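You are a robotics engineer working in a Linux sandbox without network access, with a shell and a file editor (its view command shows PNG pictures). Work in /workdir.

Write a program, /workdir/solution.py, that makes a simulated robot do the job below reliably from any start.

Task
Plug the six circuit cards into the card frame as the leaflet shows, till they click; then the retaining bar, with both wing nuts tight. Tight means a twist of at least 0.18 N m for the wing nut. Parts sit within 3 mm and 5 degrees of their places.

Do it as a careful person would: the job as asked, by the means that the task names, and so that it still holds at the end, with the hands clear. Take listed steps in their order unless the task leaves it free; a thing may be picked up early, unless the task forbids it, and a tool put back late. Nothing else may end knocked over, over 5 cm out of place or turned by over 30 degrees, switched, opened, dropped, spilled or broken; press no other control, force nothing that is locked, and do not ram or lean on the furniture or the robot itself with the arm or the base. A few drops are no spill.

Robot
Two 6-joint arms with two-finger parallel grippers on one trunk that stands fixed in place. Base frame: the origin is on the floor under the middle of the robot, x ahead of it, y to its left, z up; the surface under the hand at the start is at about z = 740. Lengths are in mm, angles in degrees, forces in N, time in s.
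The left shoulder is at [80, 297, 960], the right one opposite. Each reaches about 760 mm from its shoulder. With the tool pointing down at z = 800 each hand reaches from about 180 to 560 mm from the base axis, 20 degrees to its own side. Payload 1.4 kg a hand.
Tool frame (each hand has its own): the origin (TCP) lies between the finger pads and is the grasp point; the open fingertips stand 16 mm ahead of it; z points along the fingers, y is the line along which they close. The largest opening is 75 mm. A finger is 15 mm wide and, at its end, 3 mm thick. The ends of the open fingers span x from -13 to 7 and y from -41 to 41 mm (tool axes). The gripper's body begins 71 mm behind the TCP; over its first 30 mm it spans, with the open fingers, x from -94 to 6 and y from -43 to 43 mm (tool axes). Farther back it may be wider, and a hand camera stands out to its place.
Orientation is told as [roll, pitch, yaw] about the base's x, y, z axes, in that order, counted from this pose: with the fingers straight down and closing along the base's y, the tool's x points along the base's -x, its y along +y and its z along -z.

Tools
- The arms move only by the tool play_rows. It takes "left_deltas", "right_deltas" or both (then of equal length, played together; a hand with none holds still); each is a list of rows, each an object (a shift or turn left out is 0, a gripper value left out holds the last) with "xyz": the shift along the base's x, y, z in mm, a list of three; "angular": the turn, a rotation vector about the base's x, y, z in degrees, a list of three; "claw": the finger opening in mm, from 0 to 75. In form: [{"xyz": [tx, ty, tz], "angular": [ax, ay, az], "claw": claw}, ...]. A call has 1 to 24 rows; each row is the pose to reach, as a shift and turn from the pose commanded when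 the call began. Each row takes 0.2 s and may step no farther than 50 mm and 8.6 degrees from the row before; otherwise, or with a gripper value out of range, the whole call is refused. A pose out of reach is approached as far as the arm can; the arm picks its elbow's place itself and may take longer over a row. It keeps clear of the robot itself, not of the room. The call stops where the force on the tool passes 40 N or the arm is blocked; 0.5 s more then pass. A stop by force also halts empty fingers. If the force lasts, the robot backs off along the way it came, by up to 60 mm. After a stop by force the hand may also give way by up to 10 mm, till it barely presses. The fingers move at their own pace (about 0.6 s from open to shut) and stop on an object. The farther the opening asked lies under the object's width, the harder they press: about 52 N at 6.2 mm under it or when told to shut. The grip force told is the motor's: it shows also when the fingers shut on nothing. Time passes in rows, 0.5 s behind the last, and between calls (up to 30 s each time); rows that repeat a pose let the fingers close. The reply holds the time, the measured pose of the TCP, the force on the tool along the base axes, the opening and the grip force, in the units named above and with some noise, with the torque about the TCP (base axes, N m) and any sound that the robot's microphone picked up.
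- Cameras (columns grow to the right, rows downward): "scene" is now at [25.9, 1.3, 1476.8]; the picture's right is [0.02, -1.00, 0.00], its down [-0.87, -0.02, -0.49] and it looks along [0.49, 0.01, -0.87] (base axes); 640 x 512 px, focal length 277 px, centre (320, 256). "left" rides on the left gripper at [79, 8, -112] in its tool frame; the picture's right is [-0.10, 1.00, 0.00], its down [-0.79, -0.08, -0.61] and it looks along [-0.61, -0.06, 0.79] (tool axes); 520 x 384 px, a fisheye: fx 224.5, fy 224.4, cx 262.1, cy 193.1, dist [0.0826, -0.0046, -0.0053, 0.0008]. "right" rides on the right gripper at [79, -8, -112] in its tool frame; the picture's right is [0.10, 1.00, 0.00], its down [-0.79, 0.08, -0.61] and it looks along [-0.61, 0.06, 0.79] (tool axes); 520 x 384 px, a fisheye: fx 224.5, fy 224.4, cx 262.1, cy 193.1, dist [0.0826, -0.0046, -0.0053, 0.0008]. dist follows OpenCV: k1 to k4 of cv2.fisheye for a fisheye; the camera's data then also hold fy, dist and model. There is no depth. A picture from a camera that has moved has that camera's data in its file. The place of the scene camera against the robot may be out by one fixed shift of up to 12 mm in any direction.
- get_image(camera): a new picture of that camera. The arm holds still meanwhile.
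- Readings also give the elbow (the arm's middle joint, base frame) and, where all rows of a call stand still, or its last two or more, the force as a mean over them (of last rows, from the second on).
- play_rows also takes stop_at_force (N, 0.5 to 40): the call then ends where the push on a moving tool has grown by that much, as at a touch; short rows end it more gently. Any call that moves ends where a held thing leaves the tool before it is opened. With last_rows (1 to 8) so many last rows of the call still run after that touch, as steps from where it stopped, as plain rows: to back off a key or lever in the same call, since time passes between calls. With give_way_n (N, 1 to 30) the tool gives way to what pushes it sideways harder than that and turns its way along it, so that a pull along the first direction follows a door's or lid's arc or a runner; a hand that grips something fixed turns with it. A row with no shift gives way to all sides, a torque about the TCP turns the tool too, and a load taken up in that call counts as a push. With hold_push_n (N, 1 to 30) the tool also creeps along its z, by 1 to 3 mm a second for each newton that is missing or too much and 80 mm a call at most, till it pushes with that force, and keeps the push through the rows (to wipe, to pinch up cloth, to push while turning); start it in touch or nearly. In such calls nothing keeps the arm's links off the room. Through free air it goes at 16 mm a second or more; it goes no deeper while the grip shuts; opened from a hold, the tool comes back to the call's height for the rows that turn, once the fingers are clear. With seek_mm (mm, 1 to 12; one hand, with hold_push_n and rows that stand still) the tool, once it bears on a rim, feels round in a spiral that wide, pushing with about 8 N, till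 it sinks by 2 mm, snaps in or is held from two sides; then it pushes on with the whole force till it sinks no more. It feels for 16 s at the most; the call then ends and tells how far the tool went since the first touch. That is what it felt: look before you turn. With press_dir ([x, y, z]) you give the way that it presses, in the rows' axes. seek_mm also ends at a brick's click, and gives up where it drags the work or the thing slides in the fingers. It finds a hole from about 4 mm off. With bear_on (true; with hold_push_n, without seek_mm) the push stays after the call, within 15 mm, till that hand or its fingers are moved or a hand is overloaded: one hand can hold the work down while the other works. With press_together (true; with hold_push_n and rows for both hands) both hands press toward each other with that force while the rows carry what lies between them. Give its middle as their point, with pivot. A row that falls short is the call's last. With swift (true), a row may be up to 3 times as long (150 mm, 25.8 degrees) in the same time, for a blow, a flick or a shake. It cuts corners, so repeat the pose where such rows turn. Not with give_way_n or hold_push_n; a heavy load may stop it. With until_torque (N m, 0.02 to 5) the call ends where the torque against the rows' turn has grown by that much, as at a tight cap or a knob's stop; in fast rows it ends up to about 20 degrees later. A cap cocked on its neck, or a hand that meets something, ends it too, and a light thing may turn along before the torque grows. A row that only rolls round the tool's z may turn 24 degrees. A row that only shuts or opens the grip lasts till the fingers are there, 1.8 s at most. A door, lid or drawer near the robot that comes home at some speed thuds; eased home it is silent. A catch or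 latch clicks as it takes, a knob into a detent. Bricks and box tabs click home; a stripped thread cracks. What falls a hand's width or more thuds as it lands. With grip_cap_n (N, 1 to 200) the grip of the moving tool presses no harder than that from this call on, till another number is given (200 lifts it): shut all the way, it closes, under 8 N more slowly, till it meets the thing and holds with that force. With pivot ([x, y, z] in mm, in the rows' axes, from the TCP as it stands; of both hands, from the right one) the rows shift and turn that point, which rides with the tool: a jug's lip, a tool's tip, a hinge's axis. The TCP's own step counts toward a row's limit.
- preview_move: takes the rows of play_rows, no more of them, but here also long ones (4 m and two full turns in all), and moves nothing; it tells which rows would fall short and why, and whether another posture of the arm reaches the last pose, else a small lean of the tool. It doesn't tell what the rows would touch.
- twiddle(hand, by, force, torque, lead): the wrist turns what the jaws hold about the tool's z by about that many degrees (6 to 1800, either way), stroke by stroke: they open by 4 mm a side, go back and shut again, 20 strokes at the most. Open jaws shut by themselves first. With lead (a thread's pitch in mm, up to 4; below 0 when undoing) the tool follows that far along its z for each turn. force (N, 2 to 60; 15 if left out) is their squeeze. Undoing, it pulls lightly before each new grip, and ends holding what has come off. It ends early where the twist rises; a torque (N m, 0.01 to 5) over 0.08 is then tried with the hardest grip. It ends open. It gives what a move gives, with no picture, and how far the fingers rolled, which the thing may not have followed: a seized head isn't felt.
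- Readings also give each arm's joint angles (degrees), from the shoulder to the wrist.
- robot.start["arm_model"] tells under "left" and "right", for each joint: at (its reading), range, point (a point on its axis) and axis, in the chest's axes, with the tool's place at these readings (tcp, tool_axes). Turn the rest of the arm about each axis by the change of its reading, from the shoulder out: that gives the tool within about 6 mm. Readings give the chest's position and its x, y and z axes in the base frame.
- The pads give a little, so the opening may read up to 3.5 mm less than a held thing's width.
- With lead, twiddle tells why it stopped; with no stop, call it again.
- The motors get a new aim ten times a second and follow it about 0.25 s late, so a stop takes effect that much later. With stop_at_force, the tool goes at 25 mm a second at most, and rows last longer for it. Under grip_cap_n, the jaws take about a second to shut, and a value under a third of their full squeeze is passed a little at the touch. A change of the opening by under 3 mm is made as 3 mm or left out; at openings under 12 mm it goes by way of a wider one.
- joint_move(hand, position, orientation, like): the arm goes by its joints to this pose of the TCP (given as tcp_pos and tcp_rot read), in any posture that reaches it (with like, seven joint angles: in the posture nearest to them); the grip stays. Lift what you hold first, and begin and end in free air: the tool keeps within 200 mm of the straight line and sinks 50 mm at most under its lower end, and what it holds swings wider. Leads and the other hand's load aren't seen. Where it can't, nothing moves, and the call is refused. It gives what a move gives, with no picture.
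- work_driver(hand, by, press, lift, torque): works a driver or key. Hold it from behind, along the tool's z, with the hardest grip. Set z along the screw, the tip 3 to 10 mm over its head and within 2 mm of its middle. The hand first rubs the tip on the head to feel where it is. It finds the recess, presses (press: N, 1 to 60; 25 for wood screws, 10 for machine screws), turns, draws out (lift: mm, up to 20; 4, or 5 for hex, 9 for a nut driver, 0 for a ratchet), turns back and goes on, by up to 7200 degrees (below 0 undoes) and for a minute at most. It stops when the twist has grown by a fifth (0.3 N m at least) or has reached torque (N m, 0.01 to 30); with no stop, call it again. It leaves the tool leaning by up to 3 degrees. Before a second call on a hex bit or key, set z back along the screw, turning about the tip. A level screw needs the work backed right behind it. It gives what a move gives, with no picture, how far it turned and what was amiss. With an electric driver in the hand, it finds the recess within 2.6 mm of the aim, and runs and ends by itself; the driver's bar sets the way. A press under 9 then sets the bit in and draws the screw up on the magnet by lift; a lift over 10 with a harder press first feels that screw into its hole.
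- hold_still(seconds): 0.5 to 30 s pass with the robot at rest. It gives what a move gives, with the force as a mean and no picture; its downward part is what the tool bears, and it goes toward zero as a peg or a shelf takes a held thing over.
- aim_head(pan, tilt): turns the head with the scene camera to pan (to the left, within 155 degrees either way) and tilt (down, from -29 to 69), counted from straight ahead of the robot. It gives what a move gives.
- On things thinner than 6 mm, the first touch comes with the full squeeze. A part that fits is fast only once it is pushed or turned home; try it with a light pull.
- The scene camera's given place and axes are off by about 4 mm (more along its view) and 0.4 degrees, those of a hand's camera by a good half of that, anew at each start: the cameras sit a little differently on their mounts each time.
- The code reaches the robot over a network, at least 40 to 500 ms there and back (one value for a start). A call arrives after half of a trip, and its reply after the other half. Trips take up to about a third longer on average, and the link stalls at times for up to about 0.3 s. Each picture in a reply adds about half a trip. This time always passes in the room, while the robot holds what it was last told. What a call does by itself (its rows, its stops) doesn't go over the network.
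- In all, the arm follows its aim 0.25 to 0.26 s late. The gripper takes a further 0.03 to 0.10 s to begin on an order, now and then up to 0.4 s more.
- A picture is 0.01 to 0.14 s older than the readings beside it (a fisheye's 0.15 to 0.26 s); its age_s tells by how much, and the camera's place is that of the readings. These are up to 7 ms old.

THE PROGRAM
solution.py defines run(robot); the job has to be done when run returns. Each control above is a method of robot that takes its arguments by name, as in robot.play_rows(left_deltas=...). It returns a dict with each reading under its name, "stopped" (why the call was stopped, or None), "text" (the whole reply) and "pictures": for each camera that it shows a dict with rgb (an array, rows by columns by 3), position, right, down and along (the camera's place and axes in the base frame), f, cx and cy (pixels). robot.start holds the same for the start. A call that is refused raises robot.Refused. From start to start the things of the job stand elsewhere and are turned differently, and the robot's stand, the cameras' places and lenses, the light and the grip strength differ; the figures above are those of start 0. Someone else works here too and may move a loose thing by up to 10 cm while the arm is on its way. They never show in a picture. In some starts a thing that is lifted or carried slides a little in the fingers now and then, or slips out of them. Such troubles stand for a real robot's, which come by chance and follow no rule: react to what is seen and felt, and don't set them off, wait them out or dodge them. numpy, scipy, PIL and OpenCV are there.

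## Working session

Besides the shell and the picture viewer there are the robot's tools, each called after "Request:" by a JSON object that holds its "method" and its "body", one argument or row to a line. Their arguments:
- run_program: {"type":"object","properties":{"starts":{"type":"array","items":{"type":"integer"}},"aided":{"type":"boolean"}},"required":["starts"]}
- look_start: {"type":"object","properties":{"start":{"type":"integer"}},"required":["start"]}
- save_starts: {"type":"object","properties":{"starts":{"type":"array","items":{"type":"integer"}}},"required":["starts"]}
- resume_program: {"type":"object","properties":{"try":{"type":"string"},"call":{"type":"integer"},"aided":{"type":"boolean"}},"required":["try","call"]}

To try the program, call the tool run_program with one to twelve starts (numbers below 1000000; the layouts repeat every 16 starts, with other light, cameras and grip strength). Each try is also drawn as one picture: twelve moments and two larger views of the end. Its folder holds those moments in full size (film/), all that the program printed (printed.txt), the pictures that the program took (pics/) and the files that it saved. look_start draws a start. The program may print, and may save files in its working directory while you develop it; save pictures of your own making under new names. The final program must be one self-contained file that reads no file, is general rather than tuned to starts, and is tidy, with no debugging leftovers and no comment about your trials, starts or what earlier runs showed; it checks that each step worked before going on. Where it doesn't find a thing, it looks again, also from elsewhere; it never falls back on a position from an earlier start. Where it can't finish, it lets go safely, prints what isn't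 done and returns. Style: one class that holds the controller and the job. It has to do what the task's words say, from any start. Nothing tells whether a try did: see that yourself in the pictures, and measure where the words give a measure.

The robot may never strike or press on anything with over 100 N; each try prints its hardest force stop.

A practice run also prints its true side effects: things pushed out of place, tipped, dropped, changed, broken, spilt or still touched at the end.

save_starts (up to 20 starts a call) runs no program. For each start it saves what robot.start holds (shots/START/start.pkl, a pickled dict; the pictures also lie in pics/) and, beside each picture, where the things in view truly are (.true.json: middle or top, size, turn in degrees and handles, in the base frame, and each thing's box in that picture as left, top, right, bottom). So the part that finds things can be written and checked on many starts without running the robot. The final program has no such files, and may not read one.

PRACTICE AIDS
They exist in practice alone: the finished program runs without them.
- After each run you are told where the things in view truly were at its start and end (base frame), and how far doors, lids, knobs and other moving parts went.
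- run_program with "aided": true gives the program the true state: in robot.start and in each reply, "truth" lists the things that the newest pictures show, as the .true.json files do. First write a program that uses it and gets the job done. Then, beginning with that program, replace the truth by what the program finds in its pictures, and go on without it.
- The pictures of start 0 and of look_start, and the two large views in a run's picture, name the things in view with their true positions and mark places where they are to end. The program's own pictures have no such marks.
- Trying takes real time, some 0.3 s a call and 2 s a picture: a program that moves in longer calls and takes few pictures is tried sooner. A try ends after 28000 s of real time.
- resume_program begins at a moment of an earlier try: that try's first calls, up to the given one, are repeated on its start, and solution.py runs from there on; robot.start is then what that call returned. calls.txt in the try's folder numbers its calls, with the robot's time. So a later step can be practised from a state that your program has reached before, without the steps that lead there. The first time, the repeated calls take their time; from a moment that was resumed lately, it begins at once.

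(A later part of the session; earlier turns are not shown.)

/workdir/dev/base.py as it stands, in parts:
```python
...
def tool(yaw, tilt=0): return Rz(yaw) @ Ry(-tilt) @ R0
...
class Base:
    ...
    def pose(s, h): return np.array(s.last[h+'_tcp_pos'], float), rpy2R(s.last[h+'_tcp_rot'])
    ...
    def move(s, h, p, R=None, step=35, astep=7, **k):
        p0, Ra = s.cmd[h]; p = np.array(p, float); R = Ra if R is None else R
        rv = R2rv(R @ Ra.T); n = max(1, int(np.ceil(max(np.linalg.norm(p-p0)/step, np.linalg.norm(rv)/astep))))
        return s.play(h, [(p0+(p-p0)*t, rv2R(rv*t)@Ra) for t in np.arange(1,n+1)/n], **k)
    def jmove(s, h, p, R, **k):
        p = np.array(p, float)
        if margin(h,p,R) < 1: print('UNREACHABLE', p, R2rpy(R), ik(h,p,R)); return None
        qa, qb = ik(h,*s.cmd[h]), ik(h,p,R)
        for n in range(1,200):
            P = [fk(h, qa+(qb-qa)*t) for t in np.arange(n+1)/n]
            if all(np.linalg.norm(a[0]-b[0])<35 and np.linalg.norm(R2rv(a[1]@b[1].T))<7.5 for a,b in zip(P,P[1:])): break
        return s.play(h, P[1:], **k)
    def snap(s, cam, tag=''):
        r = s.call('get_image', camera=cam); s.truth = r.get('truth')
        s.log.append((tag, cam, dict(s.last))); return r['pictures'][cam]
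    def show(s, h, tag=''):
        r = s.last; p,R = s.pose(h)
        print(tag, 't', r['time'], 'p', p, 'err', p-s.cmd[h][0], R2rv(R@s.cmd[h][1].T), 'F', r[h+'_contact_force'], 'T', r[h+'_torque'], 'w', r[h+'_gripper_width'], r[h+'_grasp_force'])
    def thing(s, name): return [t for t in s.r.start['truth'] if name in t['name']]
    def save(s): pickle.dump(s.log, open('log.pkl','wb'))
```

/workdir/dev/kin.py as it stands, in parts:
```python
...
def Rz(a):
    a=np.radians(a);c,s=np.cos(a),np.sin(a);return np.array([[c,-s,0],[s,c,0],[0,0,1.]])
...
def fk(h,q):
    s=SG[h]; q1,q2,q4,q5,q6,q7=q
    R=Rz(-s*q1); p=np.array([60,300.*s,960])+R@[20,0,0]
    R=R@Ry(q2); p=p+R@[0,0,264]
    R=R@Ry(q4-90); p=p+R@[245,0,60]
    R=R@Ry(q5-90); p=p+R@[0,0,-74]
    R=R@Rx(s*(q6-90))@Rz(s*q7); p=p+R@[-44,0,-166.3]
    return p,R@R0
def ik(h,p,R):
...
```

Request:
{"method": "run_program", "body": {
  "starts": [0],
  "aided": true
}}

```text
start 0: the program ran to its end; ended at 78 s after 55 calls; force stops 0; side effects: none; picture: runs/004_start0/film.png
truly, at the start (base frame, mm): card frame middle [412.0, 32.0, 804.0], turned -55.0 degrees; retaining bar middle [398.0, -212.0, 765.0], turned -4.0 degrees; yellow circuit card middle [421.0, 290.0, 789.0], turned -88.0 degrees; blue circuit card middle [303.0, 237.0, 789.0], turned -88.0 degrees; red circuit card middle [423.0, 246.0, 789.0], turned 92.0 degrees; white circuit card middle [300.0, 337.0, 789.0], turned -88.0 degrees; green circuit card middle [420.0, 340.0, 789.0], turned -88.0 degrees; black circuit card middle [301.0, 287.0, 789.0], turned -88.0 degrees; wing nut middle [309.0, -161.0, 756.0], turned 174.0 degrees; wing nut middle [502.0, -302.0, 756.0], turned -125.0 degrees; slotted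 board middle [391.0, 292.0, 753.0], turned -88.0 degrees; clamp board middle [395.0, -247.0, 751.0], turned -94.0 degrees
truly, at the end (base frame, mm): card frame middle [412.0, 32.0, 804.0], turned -55.0 degrees; retaining bar middle [398.0, -212.0, 765.0], turned -4.0 degrees; yellow circuit card middle [421.0, 290.0, 789.0], turned -88.0 degrees; blue circuit card middle [303.0, 237.0, 789.0], turned -88.0 degrees; red circuit card middle [423.0, 246.0, 789.0], turned 92.0 degrees; white circuit card middle [300.0, 337.0, 789.0], turned -88.0 degrees; green circuit card middle [420.0, 340.0, 789.0], turned -88.0 degrees; black circuit card middle [301.0, 287.0, 789.0], turned -88.0 degrees; wing nut middle [309.0, -161.0, 756.0], turned 174.0 degrees; wing nut middle [502.0, -302.0, 756.0], turned -125.0 degrees; slotted board middle [391.0, 292.0, 753.0], turned -88.0 degrees; putty tin middle [470.0, -475.0, 757.0], turned -100.0 degrees; clamp board middle [395.0, -247.0, 751.0], turned -94.0 degrees; record brush middle [565.0, -475.0, 759.0], turned -8.0 degrees; fluid bottle middle [655.0, -480.0, 782.0], turned -90.0 degrees; wooden case middle [575.0, -640.0, 755.0], turned -90.0 degrees
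6  96.3 896.5] err [ 0.44 -2.06 -3.5 ] [0.07 0.42 0.2 ] F [3.7, -1.9, 0.3] T [0.01, 0.01, 0.02] w 74.9 0.0
f t 25.1 p [354.6  65.1 896.8] err [ 1.59  1.16 -3.2 ] [0.19 0.25 0.4 ] F [2.1, -1.0, -0.2] T [-0.01, 0.04, 0.01] w 74.9 0.1
f t 30.4 p [409.7  31.1 901.8] err [-2.3 -0.9  1.8] [-0.15  0.23 -0.65] F [-2.6, 1.5, -1.0] T [-0.01, -0.02, 0.0] w 74.9 0.0
f t 33.3 p [325.4 154.7 910.3] err [-0.56 -0.17  0.3 ] [0.45 0.22 0.16] F [0.3, -0.5, 0.4] T [0.04, 0.03, 0.01] w 74.9 0.0
f t 35.6 p [343.  134.6 893.8] err [2.7  0.21 3.8 ] [ 0.27 -0.4   0.02] F [0.4, -0.1, 2.5] T [0.02, 0.01, 0.03] w 74.9 0.0
f t 37.7 p [396.3  51.4 898.1] err [-4.23  3.02 -1.9 ] [ 0.64  0.49 -0.29] F [-1.1, 1.6, 1.0] T [0.05, 0.0, 0.0] w 74.9 0.2
f t 39.4 p [434.    2.2 902.7] err [-0.94  2.97  2.7 ] [-0.27 -0.31  0.17] F [-1.6, 1.5, 0.8] T [-0.02, 0.0, 0.01] w 74.9 0.0
f t 42.7 p [395.8  90.3 899.4] err [ 1.83 -2.32 -0.6 ] [-0.19 -0.02 -0.23] F [1.2, -0.8, -0.4] T [-0.01, -0.01, 0.0] w 74.9 0.1
away t 45.4 p [329.  200.4 958.8] err [-1.   0.4 -1.2] [ 0.2 -0.5  0. ] F [-2.3, 0.5, -1.0] T [0.0, -0.04, 0.01] w 74.9 0.0
leaf t 48.7 p [596.  101.3 990.7] err [-4.   1.3  0.7] [0.02 0.71 0.03] F [-3.0, 2.0, -0.5] T [-0.02, 0.05, 0.0] w 74.9 0.1
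leaf t 50.6 p [622.5  60.1 960. ] err [ 2.5  0.1 10. ] [-0.49 -0.5   0.75] F [-0.3, 0.6, 1.1] T [-0.01, 0.07, -0.02] w 74.9 0.0
away t 54.9 p [327.8 399.8 974.2] err [-2.2 -0.2 -5.8] [ 0.2  0.8 -0. ] F [0.0, -0.7, -1.3] T [0.01, -0.02, 0.03] w 74.9 0.0
f t 59.8 p [374.2   7.4 919.8] err [-5.03 -1.66 -0.2 ] [ 0.16  0.6  -0.63] F [-2.3, -2.0, -0.7] T [-0.02, 0.0, -0.01] w 74.9 0.0
f t 62.3 p [362.6  -1.9 897.4] err [-0.25  0.51 -2.6 ] [-0.19  1.08 -0.27] F [1.2, 1.4, -0.8] T [0.0, 0.07, 0.01] w 74.9 0.0
f t 64.2 p [435.3 -10.5 894.9] err [-5.38 -1.54 -0.1 ] [-0.33  0.74 -0.14] F [-2.4, -0.3, 0.4] T [0.0, 0.02, 0.0] w 74.9 0.0
f t 66.2 p [383.6  72.3 897.6] err [ 0.28 -0.66  2.6 ] [ 0.25 -0.19  0.67] F [-0.8, -1.9, 0.1] T [0.02, -0.03, 0.02] w 74.9 0.0
f t 68.5 p [463.2 -55.9 896.9] err [ 2.03 -0.25 -3.1 ] [-0.43  0.8  -0.33] F [1.1, 1.4, -0.9] T [0.01, 0.02, -0.04] w 74.9 0.1
f t 71.7 p [446.2 -20.1 903.4] err [-0.21 -2.95  3.4 ] [-0.07 -0.37 -0.74] F [-3.1, -1.9, -0.9] T [0.0, -0.04, -0.04] w 74.9 0.1
away t 75.4 p [ 303.2 -196.2  958.3] err [ 3.2  3.8 -1.7] [ 0.4 -0.1  0.6] F [1.0, 1.0, -1.0] T [0.04, 0.01, 0.01] w 74.9 0.1
away t 78.0 p [ 301.  -399.5  976.2] err [ 1.   0.5 -3.8] [-0.1  0.6 -0.4] F [0.8, 0.7, -2.2] T [-0.02, -0.01, -0.04] w 74.9 0.0
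```

```bash
cd /workdir; ls runs/004_start0/pics/*.png | xargs -n1 basename | tr '\n' ' '; python3 dev/mont.py 004 $(ls runs/004_start0/pics/*.png | xargs -n1 basename | grep -v ^000 | cut -c1-3 | tr '\n' ' ') -s 0.62 -c 5
```

```text
000_left.png 000_right.png 000_scene.png 005_left.png 007_left.png 009_left.png 012_left.png 014_left.png 017_left.png 021_left.png 024_left.png 026_left.png 029_left.png 031_left.png 033_left.png 036_left.png 038_left.png 041_left.png 043_left.png 046_left.png 049_right.png 052_right.png 054_right.png 057_right.png 059_right.png 062_right.png 064_right.png 067_right.png 068_scene.png 
```

View /workdir/tmp/m.png

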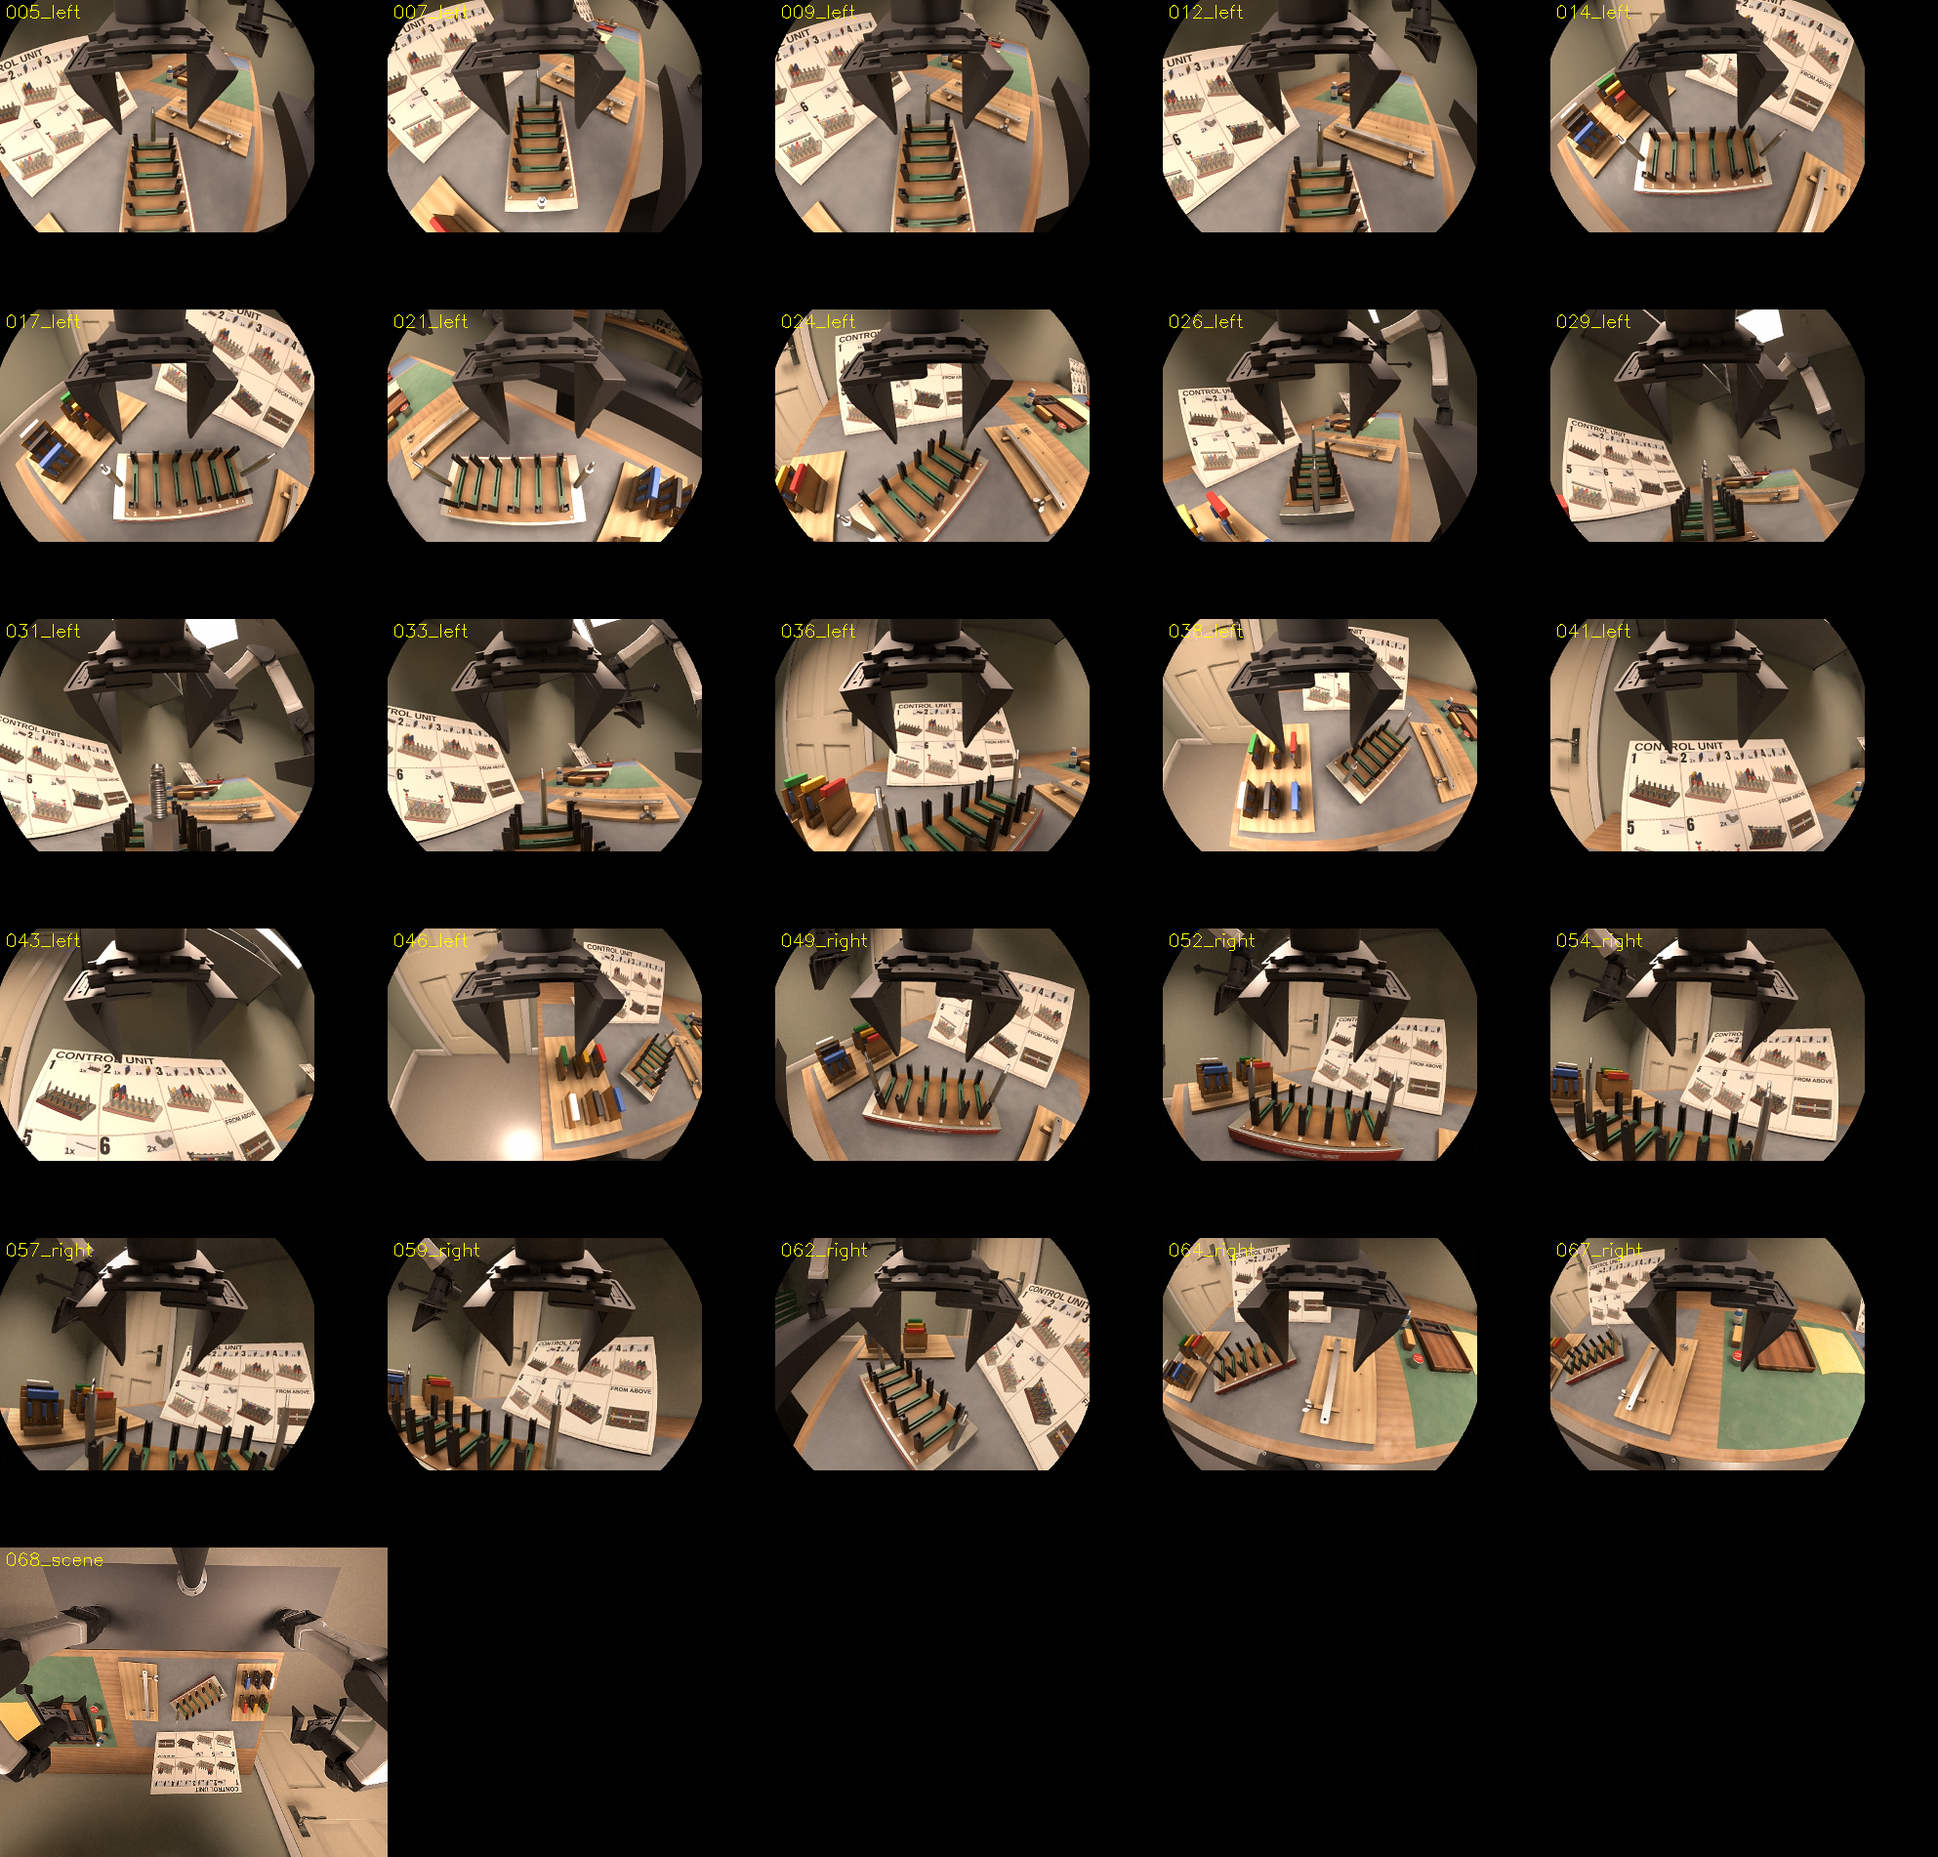

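```bash
cd /workdir; python3 - <<'EOF'
import cv2,numpy as np
def cr(i,x0,y0,x1,y1,s):
    import glob
    im=cv2.imread(glob.glob(f'runs/004_start0/pics/{i:03d}_*.png')[0])[::-1,::-1]
    return cv2.resize(im[y0:y1,x0:x1],None,fx=s,fy=s,interpolation=cv2.INTER_CUBIC)
a=cr(14,115,180,395,330,5); b=cr(31,170,224,310,384,5); c=cr(5,185,224,325,384,5)
cv2.imwrite('tmp/m.png',np.vstack([a,np.hstack([b,c])]))
cv2.imwrite('tmp/m2.png',np.vstack([cr(43,50,200,450,384,3),cr(29,0,170,240,384,5)[300:]]))
EOF
```

```text
(no output)
```

View /workdir/tmp/m.png

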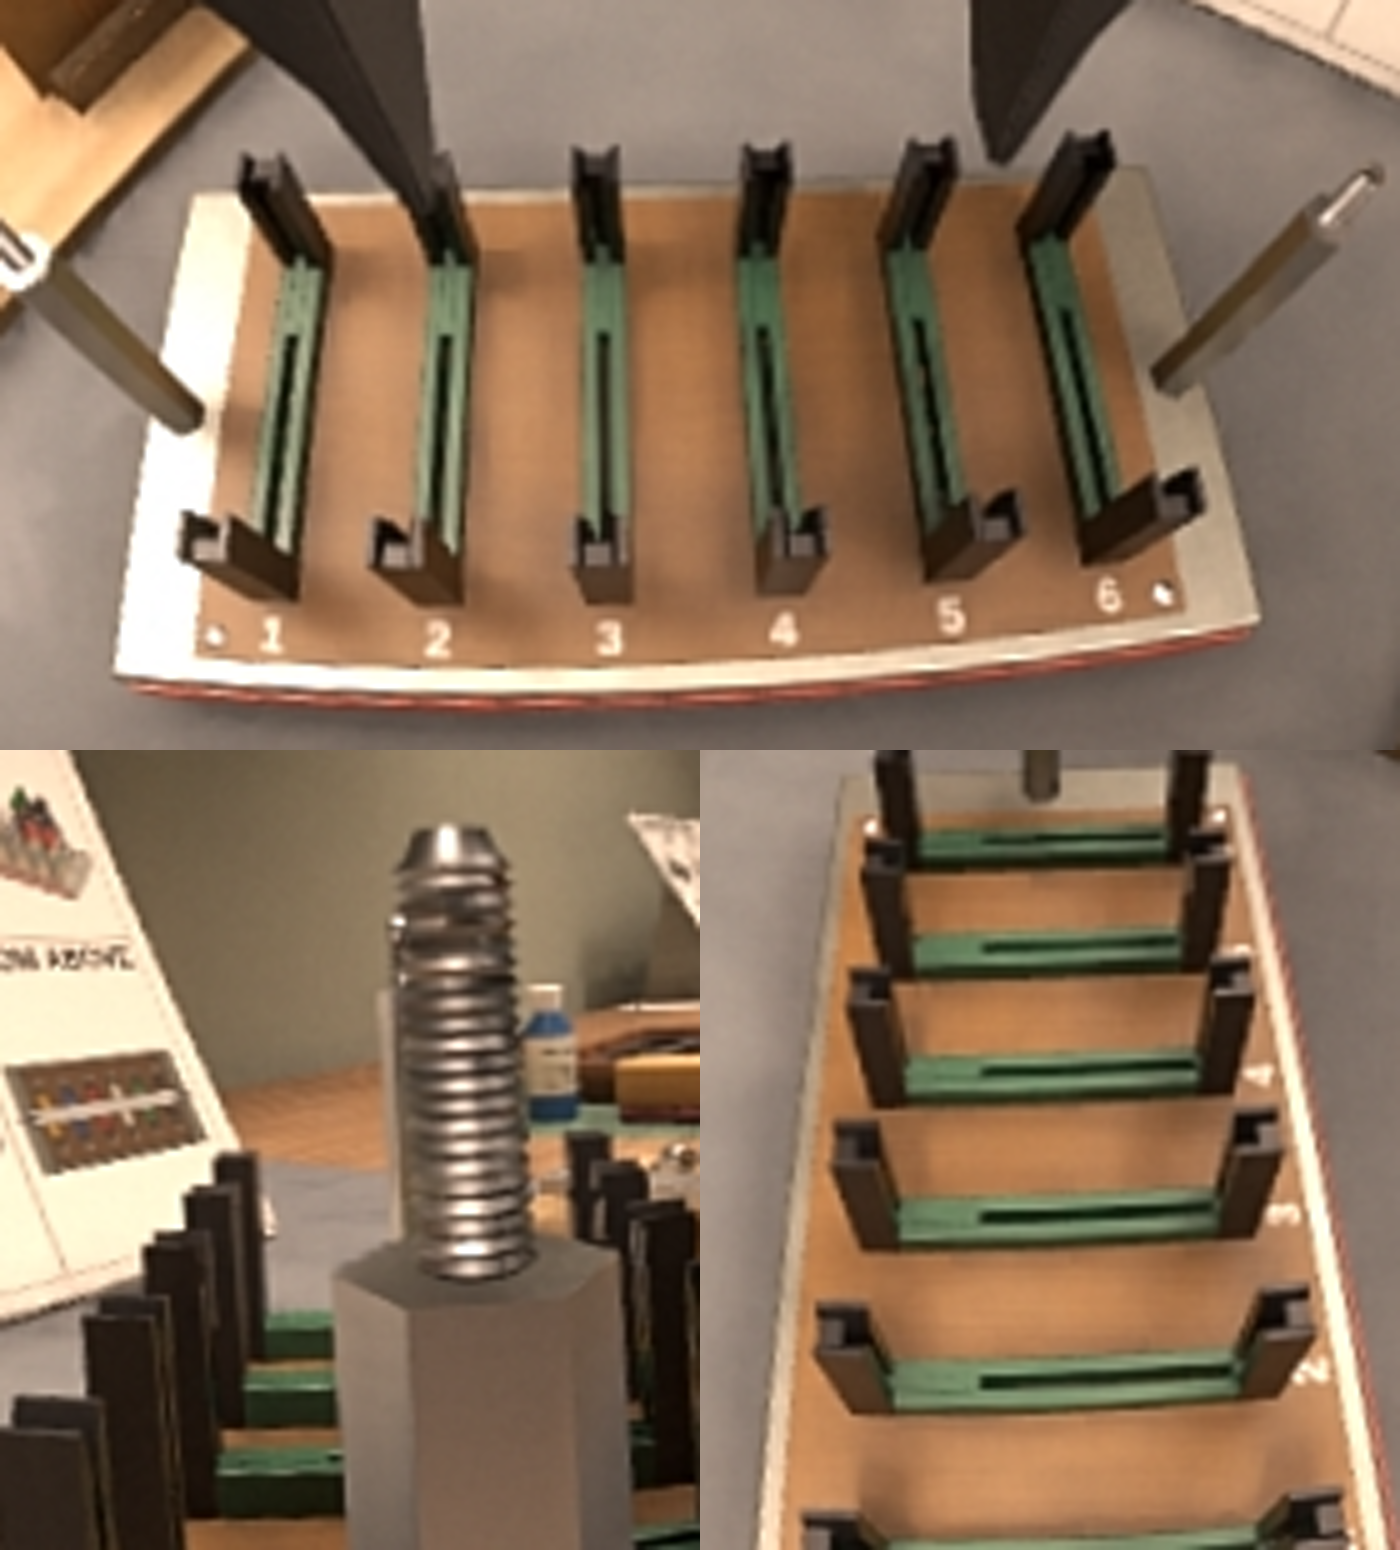

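View /workdir/tmp/m2.png

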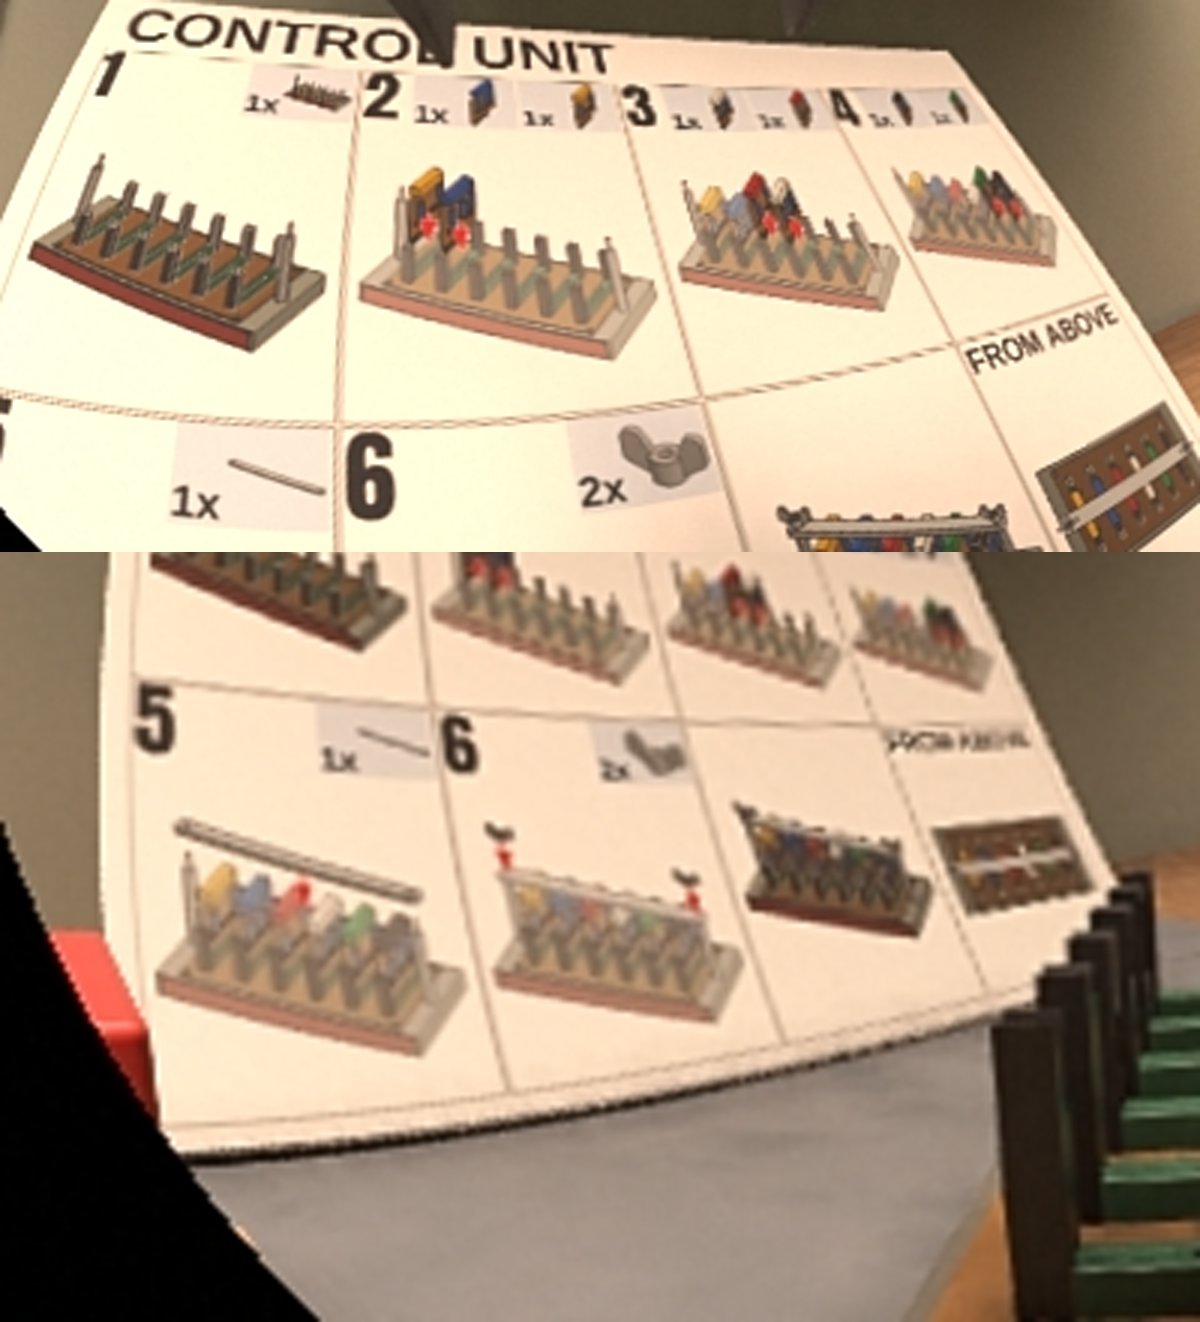

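```bash
cd /workdir; cat > dev/e3.py <<'EOF'
def run(robot):
    b = Base(robot)
    f = b.thing('frame')[0]; c = np.array(f['centre']); F = Rz(f['yaw'])
    b.jmove('right', [280,-400,980], tool(0))
    def at(x,y,z): q = c+F@[x,y,0]; q[2]=z; return q
    Y=f['yaw']; h='left'
    b.jmove(h, at(-116,0,930), tool(Y), claw=40, hold=2); b.snap(h)
    b.move(h, at(-116,0,835), step=15, hold=2); b.show(h); b.snap(h)
    b.move(h, at(-116,0,835), claw=0, hold=5); b.show(h,'grip'); b.snap(h)
    for i in range(1,9):
        b.move(h, at(-116-10*i,-5*i,835), step=4, hold=2); b.show(h,'drag')
        if i%2==0: b.snap(h); print([t for t in b.truth if 'frame' in t['name']])
    p=b.cmd[h][0]
    for i in range(1,4):
        b.move(h, p+[0,0,6*i], step=3, hold=2); b.show(h,'lift'); b.snap(h); print([t for t in b.truth if 'frame' in t['name']])
    b.move(h, p, step=3, hold=2); b.show(h,'down')
    b.move(h, p, claw=50, hold=5); b.show(h,'open')
    b.move(h, p+[0,0,110], step=15, hold=2); b.show(h,'up'); b.snap(h)
    b.save()
EOF
cat dev/kin.py dev/base.py dev/e3.py > solution.py
```

```text
(no output)
```

Request:
{"method": "run_program", "body": {
  "starts": [0],
  "aided": true
}}

```text
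start 0: the program ran to its end; ended at 36 s after 29 calls; force stops 0; side effects: none; picture: runs/005_start0/film.png
truly, at the start (base frame, mm): card frame middle [412.0, 32.0, 804.0], turned -55.0 degrees; retaining bar middle [398.0, -212.0, 765.0], turned -4.0 degrees; yellow circuit card middle [421.0, 290.0, 789.0], turned -88.0 degrees; blue circuit card middle [303.0, 237.0, 789.0], turned -88.0 degrees; red circuit card middle [423.0, 246.0, 789.0], turned 92.0 degrees; white circuit card middle [300.0, 337.0, 789.0], turned -88.0 degrees; green circuit card middle [420.0, 340.0, 789.0], turned -88.0 degrees; black circuit card middle [301.0, 287.0, 789.0], turned -88.0 degrees; wing nut middle [309.0, -161.0, 756.0], turned 174.0 degrees; wing nut middle [502.0, -302.0, 756.0], turned -125.0 degrees; slotted board middle [391.0, 292.0, 753.0], turned -88.0 degrees; clamp board middle [395.0, -247.0, 751.0], turned -94.0 degrees
truly, at the end (base frame, mm): card frame middle [382.0, 49.0, 804.0], turned -47.0 degrees; retaining bar middle [398.0, -212.0, 765.0], turned -4.0 degrees; yellow circuit card middle [421.0, 290.0, 789.0], turned -88.0 degrees; blue circuit card middle [303.0, 237.0, 789.0], turned -88.0 degrees; red circuit card middle [423.0, 246.0, 789.0], turned 92.0 degrees; white circuit card middle [300.0, 337.0, 789.0], turned -88.0 degrees; green circuit card middle [420.0, 340.0, 789.0], turned -88.0 degrees; black circuit card middle [301.0, 287.0, 789.0], turned -88.0 degrees; wing nut middle [309.0, -161.0, 756.0], turned 174.0 degrees; wing nut middle [502.0, -302.0, 756.0], turned -125.0 degrees; slotted board middle [391.0, 292.0, 753.0], turned -88.0 degrees; putty tin middle [470.0, -475.0, 757.0], turned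 -100.0 degrees; clamp board middle [395.0, -247.0, 751.0], turned -94.0 degrees; record brush middle [565.0, -475.0, 759.0], turned -8.0 degrees; fluid bottle middle [655.0, -480.0, 782.0], turned -90.0 degrees
 [740.0, 867.0]}]
drag t 15.6 p [345.5 128.3 839.6] err [ 29.53 -14.69   4.6 ] [-3.51 -5.82 -0.65] F [8.6, -1.7, 2.0] T [-0.3, 0.69, -0.11] w 11.4 51.8
drag t 17.2 p [344.4 128.5 839.6] err [ 38.26 -19.82   4.6 ] [-4.85 -7.58 -0.64] F [7.6, -2.2, 0.7] T [-0.34, 0.64, -0.02] w 11.4 52.1
[{'name': 'card frame', 'centre': [411.0, 32.0, 804.0], 'size': [256.0, 125.0, 127.0], 'yaw': -55.0, 'tilt': 0, 'foot_top_z': [740.0, 868.0]}]
drag t 18.9 p [342.8 128.3 840. ] err [ 46.49 -25.34   5.  ] [-6.26 -9.25 -0.72] F [9.8, -2.6, 1.1] T [-0.33, 0.62, -0.07] w 11.4 51.9
drag t 20.5 p [341.  127.9 840.6] err [ 54.52 -31.06   5.6 ] [ -7.43 -10.74  -0.89] F [11.0, -2.6, -0.1] T [-0.25, 0.58, -0.07] w 11.4 52.4
[{'name': 'card frame', 'centre': [409.0, 31.0, 805.0], 'size': [256.0, 125.0, 127.0], 'yaw': -55.0, 'tilt': 2, 'foot_top_z': [740.0, 871.0]}]
drag t 22.2 p [328.1 127.6 838.7] err [ 51.46 -36.69   3.7 ] [-8.91 -9.93  0.64] F [10.8, -3.6, -2.3] T [-0.43, 0.49, 0.06] w 11.4 51.5
drag t 23.8 p [320.3 128.7 838.7] err [ 53.49 -40.91   3.7 ] [ -9.97 -10.52   0.46] F [10.0, -3.6, -3.7] T [-0.57, 0.39, 0.08] w 11.4 52.1
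[{'name': 'card frame', 'centre': [397.0, 37.0, 804.0], 'size': [256.0, 125.0, 127.0], 'yaw': -49.0, 'tilt': 0, 'foot_top_z': [740.0, 867.0]}]
lift t 25.3 p [315.9 129.5 838.8] err [ 49.09 -40.11  -2.2 ] [-9.65 -9.57  0.37] F [9.7, -4.7, -7.8] T [-0.45, 0.21, 0.11] w 11.2 51.9
[{'name': 'card frame', 'centre': [394.0, 39.0, 804.0], 'size': [256.0, 125.0, 127.0], 'yaw': -48.0, 'tilt': 0, 'foot_top_z': [740.0, 867.0]}]
lift t 26.8 p [308.9 132.8 839.2] err [ 42.09 -36.81  -7.8 ] [-8.52 -8.24 -0.1 ] F [7.6, -5.7, -9.6] T [-0.23, -0.03, 0.08] w 11.2 52.4
[{'name': 'card frame', 'centre': [388.0, 43.0, 804.0], 'size': [256.0, 125.0, 127.0], 'yaw': -47.0, 'tilt': 0, 'foot_top_z': [740.0, 867.0]}]
lift t 28.3 p [302.1 138.6 840. ] err [ 35.29 -31.01 -13.  ] [-7.06 -6.84 -0.36] F [6.0, -5.4, -12.5] T [-0.12, -0.18, 0.04] w 11.2 52.2
[{'name': 'card frame', 'centre': [382.0, 49.0, 804.0], 'size': [256.0, 125.0, 127.0], 'yaw': -47.0, 'tilt': 0, 'foot_top_z': [740.0, 867.0]}]
down t 30.6 p [301.8 138.  839.2] err [ 34.99 -31.61   4.2 ] [-7.01 -6.92 -0.45] F [6.1, -5.6, 1.6] T [-0.04, 0.11, 0.02] w 11.2 51.7
open t 32.8 p [269.6 165.8 835.4] err [ 2.79 -3.81  0.4 ] [-0.96 -0.55 -0.3 ] F [0.4, -0.6, 0.6] T [-0.03, -0.03, -0.02] w 50.2 0.2
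up t 35.4 p [264.2 170.4 940. ] err [-2.61  0.79 -5.  ] [ 0.37  0.87 -0.2 ] F [-0.2, 0.6, -0.2] T [-0.01, -0.01, -0.01] w 50.2 0.0
```

```bash
cd /workdir; grep -v "^\[{" runs/005_start0/printed.txt | head -8; python3 dev/mont.py 005 $(ls runs/005_start0/pics/*.png | xargs -n1 basename | grep -v ^000 | cut -c1-3 | head -4| tr '\n' ' ') -s 1 -c 2
```

```text
 t 8.6 p [346.9 126.  840.1] err [ 1.43 -1.02  5.1 ] [-0.35 -0.37  0.3 ] F [0.1, 1.1, 0.5] T [0.0, 0.04, 0.02] w 40.0 0.0
grip t 10.7 p [348.4 127.1 839.7] err [2.93 0.08 4.7 ] [ 0.16 -0.75  0.  ] F [-0.4, 0.1, 2.6] T [0.11, -0.25, 0.05] w 11.2 51.8
drag t 12.4 p [347.6 127.2 840. ] err [11.97 -5.15  5.  ] [-0.86 -2.43  0.13] F [5.0, -1.5, 4.3] T [0.1, 0.27, 0.04] w 11.2 51.8
drag t 13.9 p [346.1 128.1 839.8] err [20.3  -9.57  4.8 ] [-2.   -3.95 -0.23] F [6.1, -1.0, 3.5] T [-0.17, 0.54, -0.06] w 11.4 52.6
drag t 15.6 p [345.5 128.3 839.6] err [ 29.53 -14.69   4.6 ] [-3.51 -5.82 -0.65] F [8.6, -1.7, 2.0] T [-0.3, 0.69, -0.11] w 11.4 51.8
drag t 17.2 p [344.4 128.5 839.6] err [ 38.26 -19.82   4.6 ] [-4.85 -7.58 -0.64] F [7.6, -2.2, 0.7] T [-0.34, 0.64, -0.02] w 11.4 52.1
drag t 18.9 p [342.8 128.3 840. ] err [ 46.49 -25.34   5.  ] [-6.26 -9.25 -0.72] F [9.8, -2.6, 1.1] T [-0.33, 0.62, -0.07] w 11.4 51.9
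drag t 20.5 p [341.  127.9 840.6] err [ 54.52 -31.06   5.6 ] [ -7.43 -10.74  -0.89] F [11.0, -2.6, -0.1] T [-0.25, 0.58, -0.07] w 11.4 52.4
```

View /workdir/tmp/m.png

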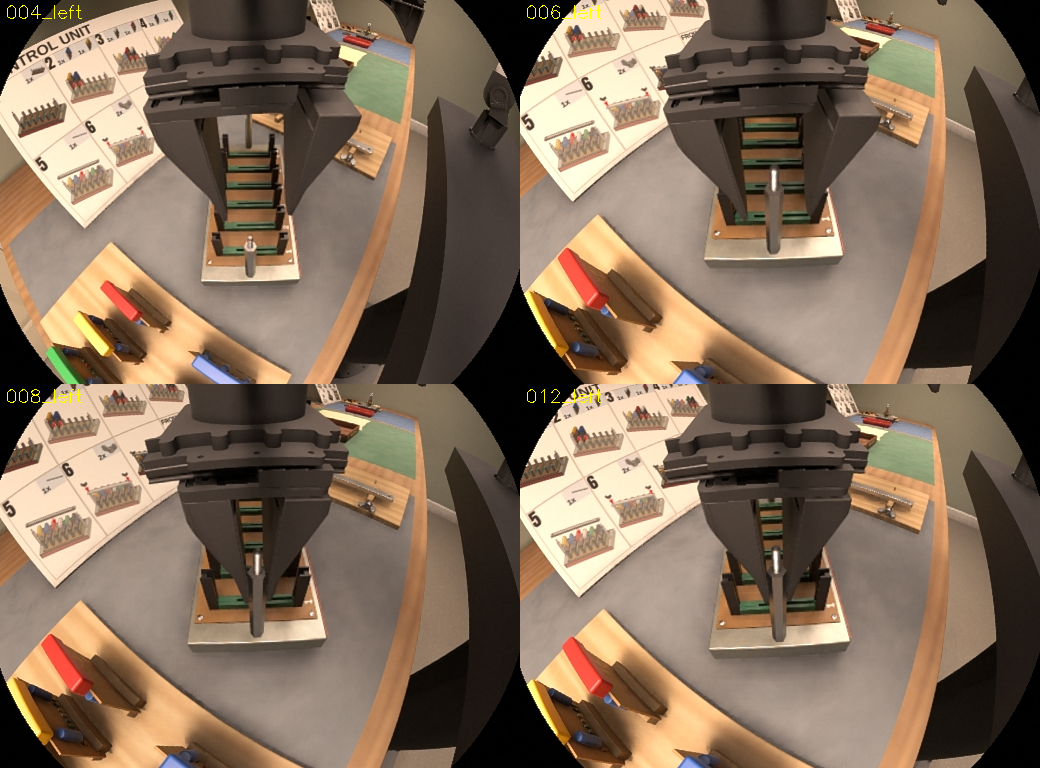

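```bash
cd /workdir; cat >> dev/kin.py <<'EOF'
def jac(h,q):
    p,R=fk(h,q); J=np.zeros((6,6))
    for i in range(6):
        d=np.zeros(6); d[i]=0.01; p2,R2=fk(h,q+d)
        J[:3,i]=(p2-p)/1000/np.radians(0.01); J[3:,i]=Rot.from_matrix(R2@R.T).as_rotvec()/np.radians(0.01)
    return J
KP=np.array([80,80,80,10,10,10.])
def loaded(h,p,R,F,T=(0,0,0)):
    q=ik(h,np.array(p,float),R); return fk(h,q+np.degrees(jac(h,q).T@np.r_[F,T]/KP))
EOF
cat > dev/e3.py <<'EOF'
def run(robot):
    b = Base(robot)
    f = b.thing('frame')[0]; c = np.array(f['centre']); F = Rz(f['yaw'])
    b.jmove('right', [280,-400,980], tool(0))
    def at(x,y,z): q = c+F@[x,y,0]; q[2]=z; return q
    Y=f['yaw']; h='left'
    def show(tag):
        b.show(h,tag); q=ik(h,*b.pose(h)); qc=ik(h,*b.cmd[h])
        tau=jac(h,q).T@np.r_[b.last[h+'_contact_force'],b.last[h+'_torque']]
        print('    dq',qc-q,'tau',tau,'kp',-tau/np.radians(qc-q))
    b.jmove(h, at(-116,0,930), tool(Y), claw=40, hold=2)
    b.move(h, at(-116,0,820), step=15, hold=2); show('')
    b.move(h, at(-116,0,820), claw=0, hold=5); show('grip')
    p,R=b.pose(h)
    for fz in (5,10,14,18):
        b.move(h, *loaded(h,p,R,[0,0,fz]), step=8, astep=2, hold=3); show('lift'); b.snap(h); print([t for t in b.truth if 'frame' in t['name']])
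    d=np.array([-0.8,-0.6,0])
    for i in range(1,6):
        b.move(h, *loaded(h,p+d*25*i,Rz(8*i)@R,d*3+[0,0,12]), step=6,astep=2, hold=3); show('drag'); b.snap(h); print([t for t in b.truth if 'frame' in t['name']])
    p,R=b.pose(h)
    b.move(h, p,R, step=6, astep=2, hold=2); show('down')
    b.move(h, p, claw=50, hold=5); show('open')
    b.move(h, p+[0,0,120], step=15, hold=2); show('up'); b.snap(h)
    b.save()
EOF
cat dev/kin.py dev/base.py dev/e3.py > solution.py
```

```text
(no output)
```

Request:
{"method": "run_program", "body": {
  "starts": [0],
  "aided": true
}}

```text
start 0: the program ran to its end; ended at 36 s after 26 calls; force stops 0; side effects: none; picture: runs/006_start0/film.png
truly, at the start (base frame, mm): card frame middle [412.0, 32.0, 804.0], turned -55.0 degrees; retaining bar middle [398.0, -212.0, 765.0], turned -4.0 degrees; yellow circuit card middle [421.0, 290.0, 789.0], turned -88.0 degrees; blue circuit card middle [303.0, 237.0, 789.0], turned -88.0 degrees; red circuit card middle [423.0, 246.0, 789.0], turned 92.0 degrees; white circuit card middle [300.0, 337.0, 789.0], turned -88.0 degrees; green circuit card middle [420.0, 340.0, 789.0], turned -88.0 degrees; black circuit card middle [301.0, 287.0, 789.0], turned -88.0 degrees; wing nut middle [309.0, -161.0, 756.0], turned 174.0 degrees; wing nut middle [502.0, -302.0, 756.0], turned -125.0 degrees; slotted board middle [391.0, 292.0, 753.0], turned -88.0 degrees; clamp board middle [395.0, -247.0, 751.0], turned -94.0 degrees
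truly, at the end (base frame, mm): card frame middle [369.0, -5.0, 804.0], turned -27.0 degrees; retaining bar middle [398.0, -212.0, 765.0], turned -4.0 degrees; yellow circuit card middle [421.0, 290.0, 789.0], turned -88.0 degrees; blue circuit card middle [303.0, 237.0, 789.0], turned -88.0 degrees; red circuit card middle [423.0, 246.0, 789.0], turned 92.0 degrees; white circuit card middle [300.0, 337.0, 789.0], turned -88.0 degrees; green circuit card middle [420.0, 340.0, 789.0], turned -88.0 degrees; black circuit card middle [301.0, 287.0, 789.0], turned -88.0 degrees; wing nut middle [309.0, -161.0, 756.0], turned 174.0 degrees; wing nut middle [502.0, -302.0, 756.0], turned -125.0 degrees; putty tin middle [470.0, -475.0, 757.0], turned -100.0 degrees; clamp board middle [395.0, -247.0, 751.0], turned -94.0 degrees; slotted board middle [391.0, 292.0, 753.0], turned -88.0 degrees; record brush middle [565.0, -475.0, 759.0], turned -8.0 degrees; fluid bottle middle [655.0, -480.0, 782.0], turned -90.0 degrees
125.0, 127.0], 'yaw': -50.0, 'tilt': 0, 'foot_top_z': [740.0, 867.0]}]
drag t 22.2 p [311.4  97.3 827.2] err [ 12.09   8.42 -18.76] [ 2.57 -1.68  0.01] F [4.3, -0.4, -11.0] T [0.1, -0.27, -0.03] w 11.2 51.9
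    dq [ 0.84 -2.96 -0.32  2.91 -3.04  0.86] tau [-0.74  2.71  0.5  -1.47  0.62 -0.12] kp [50.46 52.52 89.62 28.93 11.6   8.23]
[{'name': 'card frame', 'centre': [394.0, 17.0, 804.0], 'size': [256.0, 125.0, 127.0], 'yaw': -44.0, 'tilt': 0, 'foot_top_z': [740.0, 867.0]}]
drag t 24.5 p [294.1  81.4 827.2] err [ 15.46   8.95 -18.82] [ 2.82 -2.74 -0.03] F [5.0, -0.4, -10.3] T [0.22, 0.01, 0.01] w 11.2 52.4
    dq [ 0.9  -2.8  -0.41  3.3  -3.92  0.98] tau [-1.01  2.72  0.54 -1.21  0.71 -0.08] kp [64.47 55.75 75.36 20.93 10.36  4.9 ]
[{'name': 'card frame', 'centre': [384.0, 10.0, 804.0], 'size': [256.0, 125.0, 127.0], 'yaw': -38.0, 'tilt': 0, 'foot_top_z': [740.0, 867.0]}]
drag t 26.8 p [278.4  64.4 827.3] err [ 20.18   8.7  -19.02] [ 2.95 -3.95  0.36] F [6.3, -0.7, -10.0] T [0.25, -0.04, 0.11] w 10.9 51.9
    dq [ 1.05 -2.75 -0.29  3.68 -4.87  0.8 ] tau [-1.44  2.51  0.17 -1.38  0.98  0.03] kp [78.45 52.17 32.85 21.52 11.53 -2.14]
[{'name': 'card frame', 'centre': [376.0, 2.0, 804.0], 'size': [256.0, 125.0, 127.0], 'yaw': -32.0, 'tilt': 0, 'foot_top_z': [740.0, 867.0]}]
drag t 29.1 p [266.   49.4 827.6] err [ 27.97  10.76 -19.3 ] [ 3.3 -5.7  0.9] F [6.3, 0.0, -10.4] T [0.34, 0.05, 0.07] w 10.9 52.4
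    dq [ 1.6  -2.56 -0.33  4.17 -6.43  0.91] tau [-1.65  2.89  0.71 -1.01  1.14 -0.01] kp [ 59.22  64.74 123.96  13.85  10.12   0.85]
[{'name': 'card frame', 'centre': [369.0, -5.0, 804.0], 'size': [256.0, 125.0, 127.0], 'yaw': -27.0, 'tilt': 0, 'foot_top_z': [740.0, 867.0]}]
down t 31.4 p [268.3  49.2 826.9] err [ 2.3 -0.2 -0.7] [ 0.07 -0.53  0.31] F [0.3, -0.1, -0.6] T [0.23, -0.04, 0.1] w 10.9 52.2
    dq [ 0.07 -0.11  0.05  0.35 -0.45 -0.23] tau [-0.15  0.29  0.16  0.06  0.22  0.08] kp [ 129.3   147.85 -174.63  -10.05   28.17   21.17]
open t 33.4 p [268.3  49.1 826.9] err [ 2.3 -0.3 -0.7] [ 0.07 -0.53  0.31] F [-1.1, -0.2, -0.3] T [-0.03, -0.01, 0.03] w 49.9 0.1
    dq [ 0.06 -0.13  0.07  0.35 -0.45 -0.24] tau [ 0.29  0.14  0.25  0.11 -0.17  0.05] kp [-286.34   63.95 -195.04  -17.75  -20.98   12.85]
up t 36.0 p [265.2  52.  941.4] err [-0.8  2.6 -6.2] [ 1.02  0.36 -0.14] F [0.3, 0.5, -1.1] T [0.01, -0.02, 0.0] w 49.9 0.1
    dq [-0.03 -0.53 -0.8   0.34 -0.41  0.13] tau [-0.18  0.33  0.28  0.    0.13 -0.02] kp [-386.04   35.27   20.31   -0.38   17.97    9.95]
```

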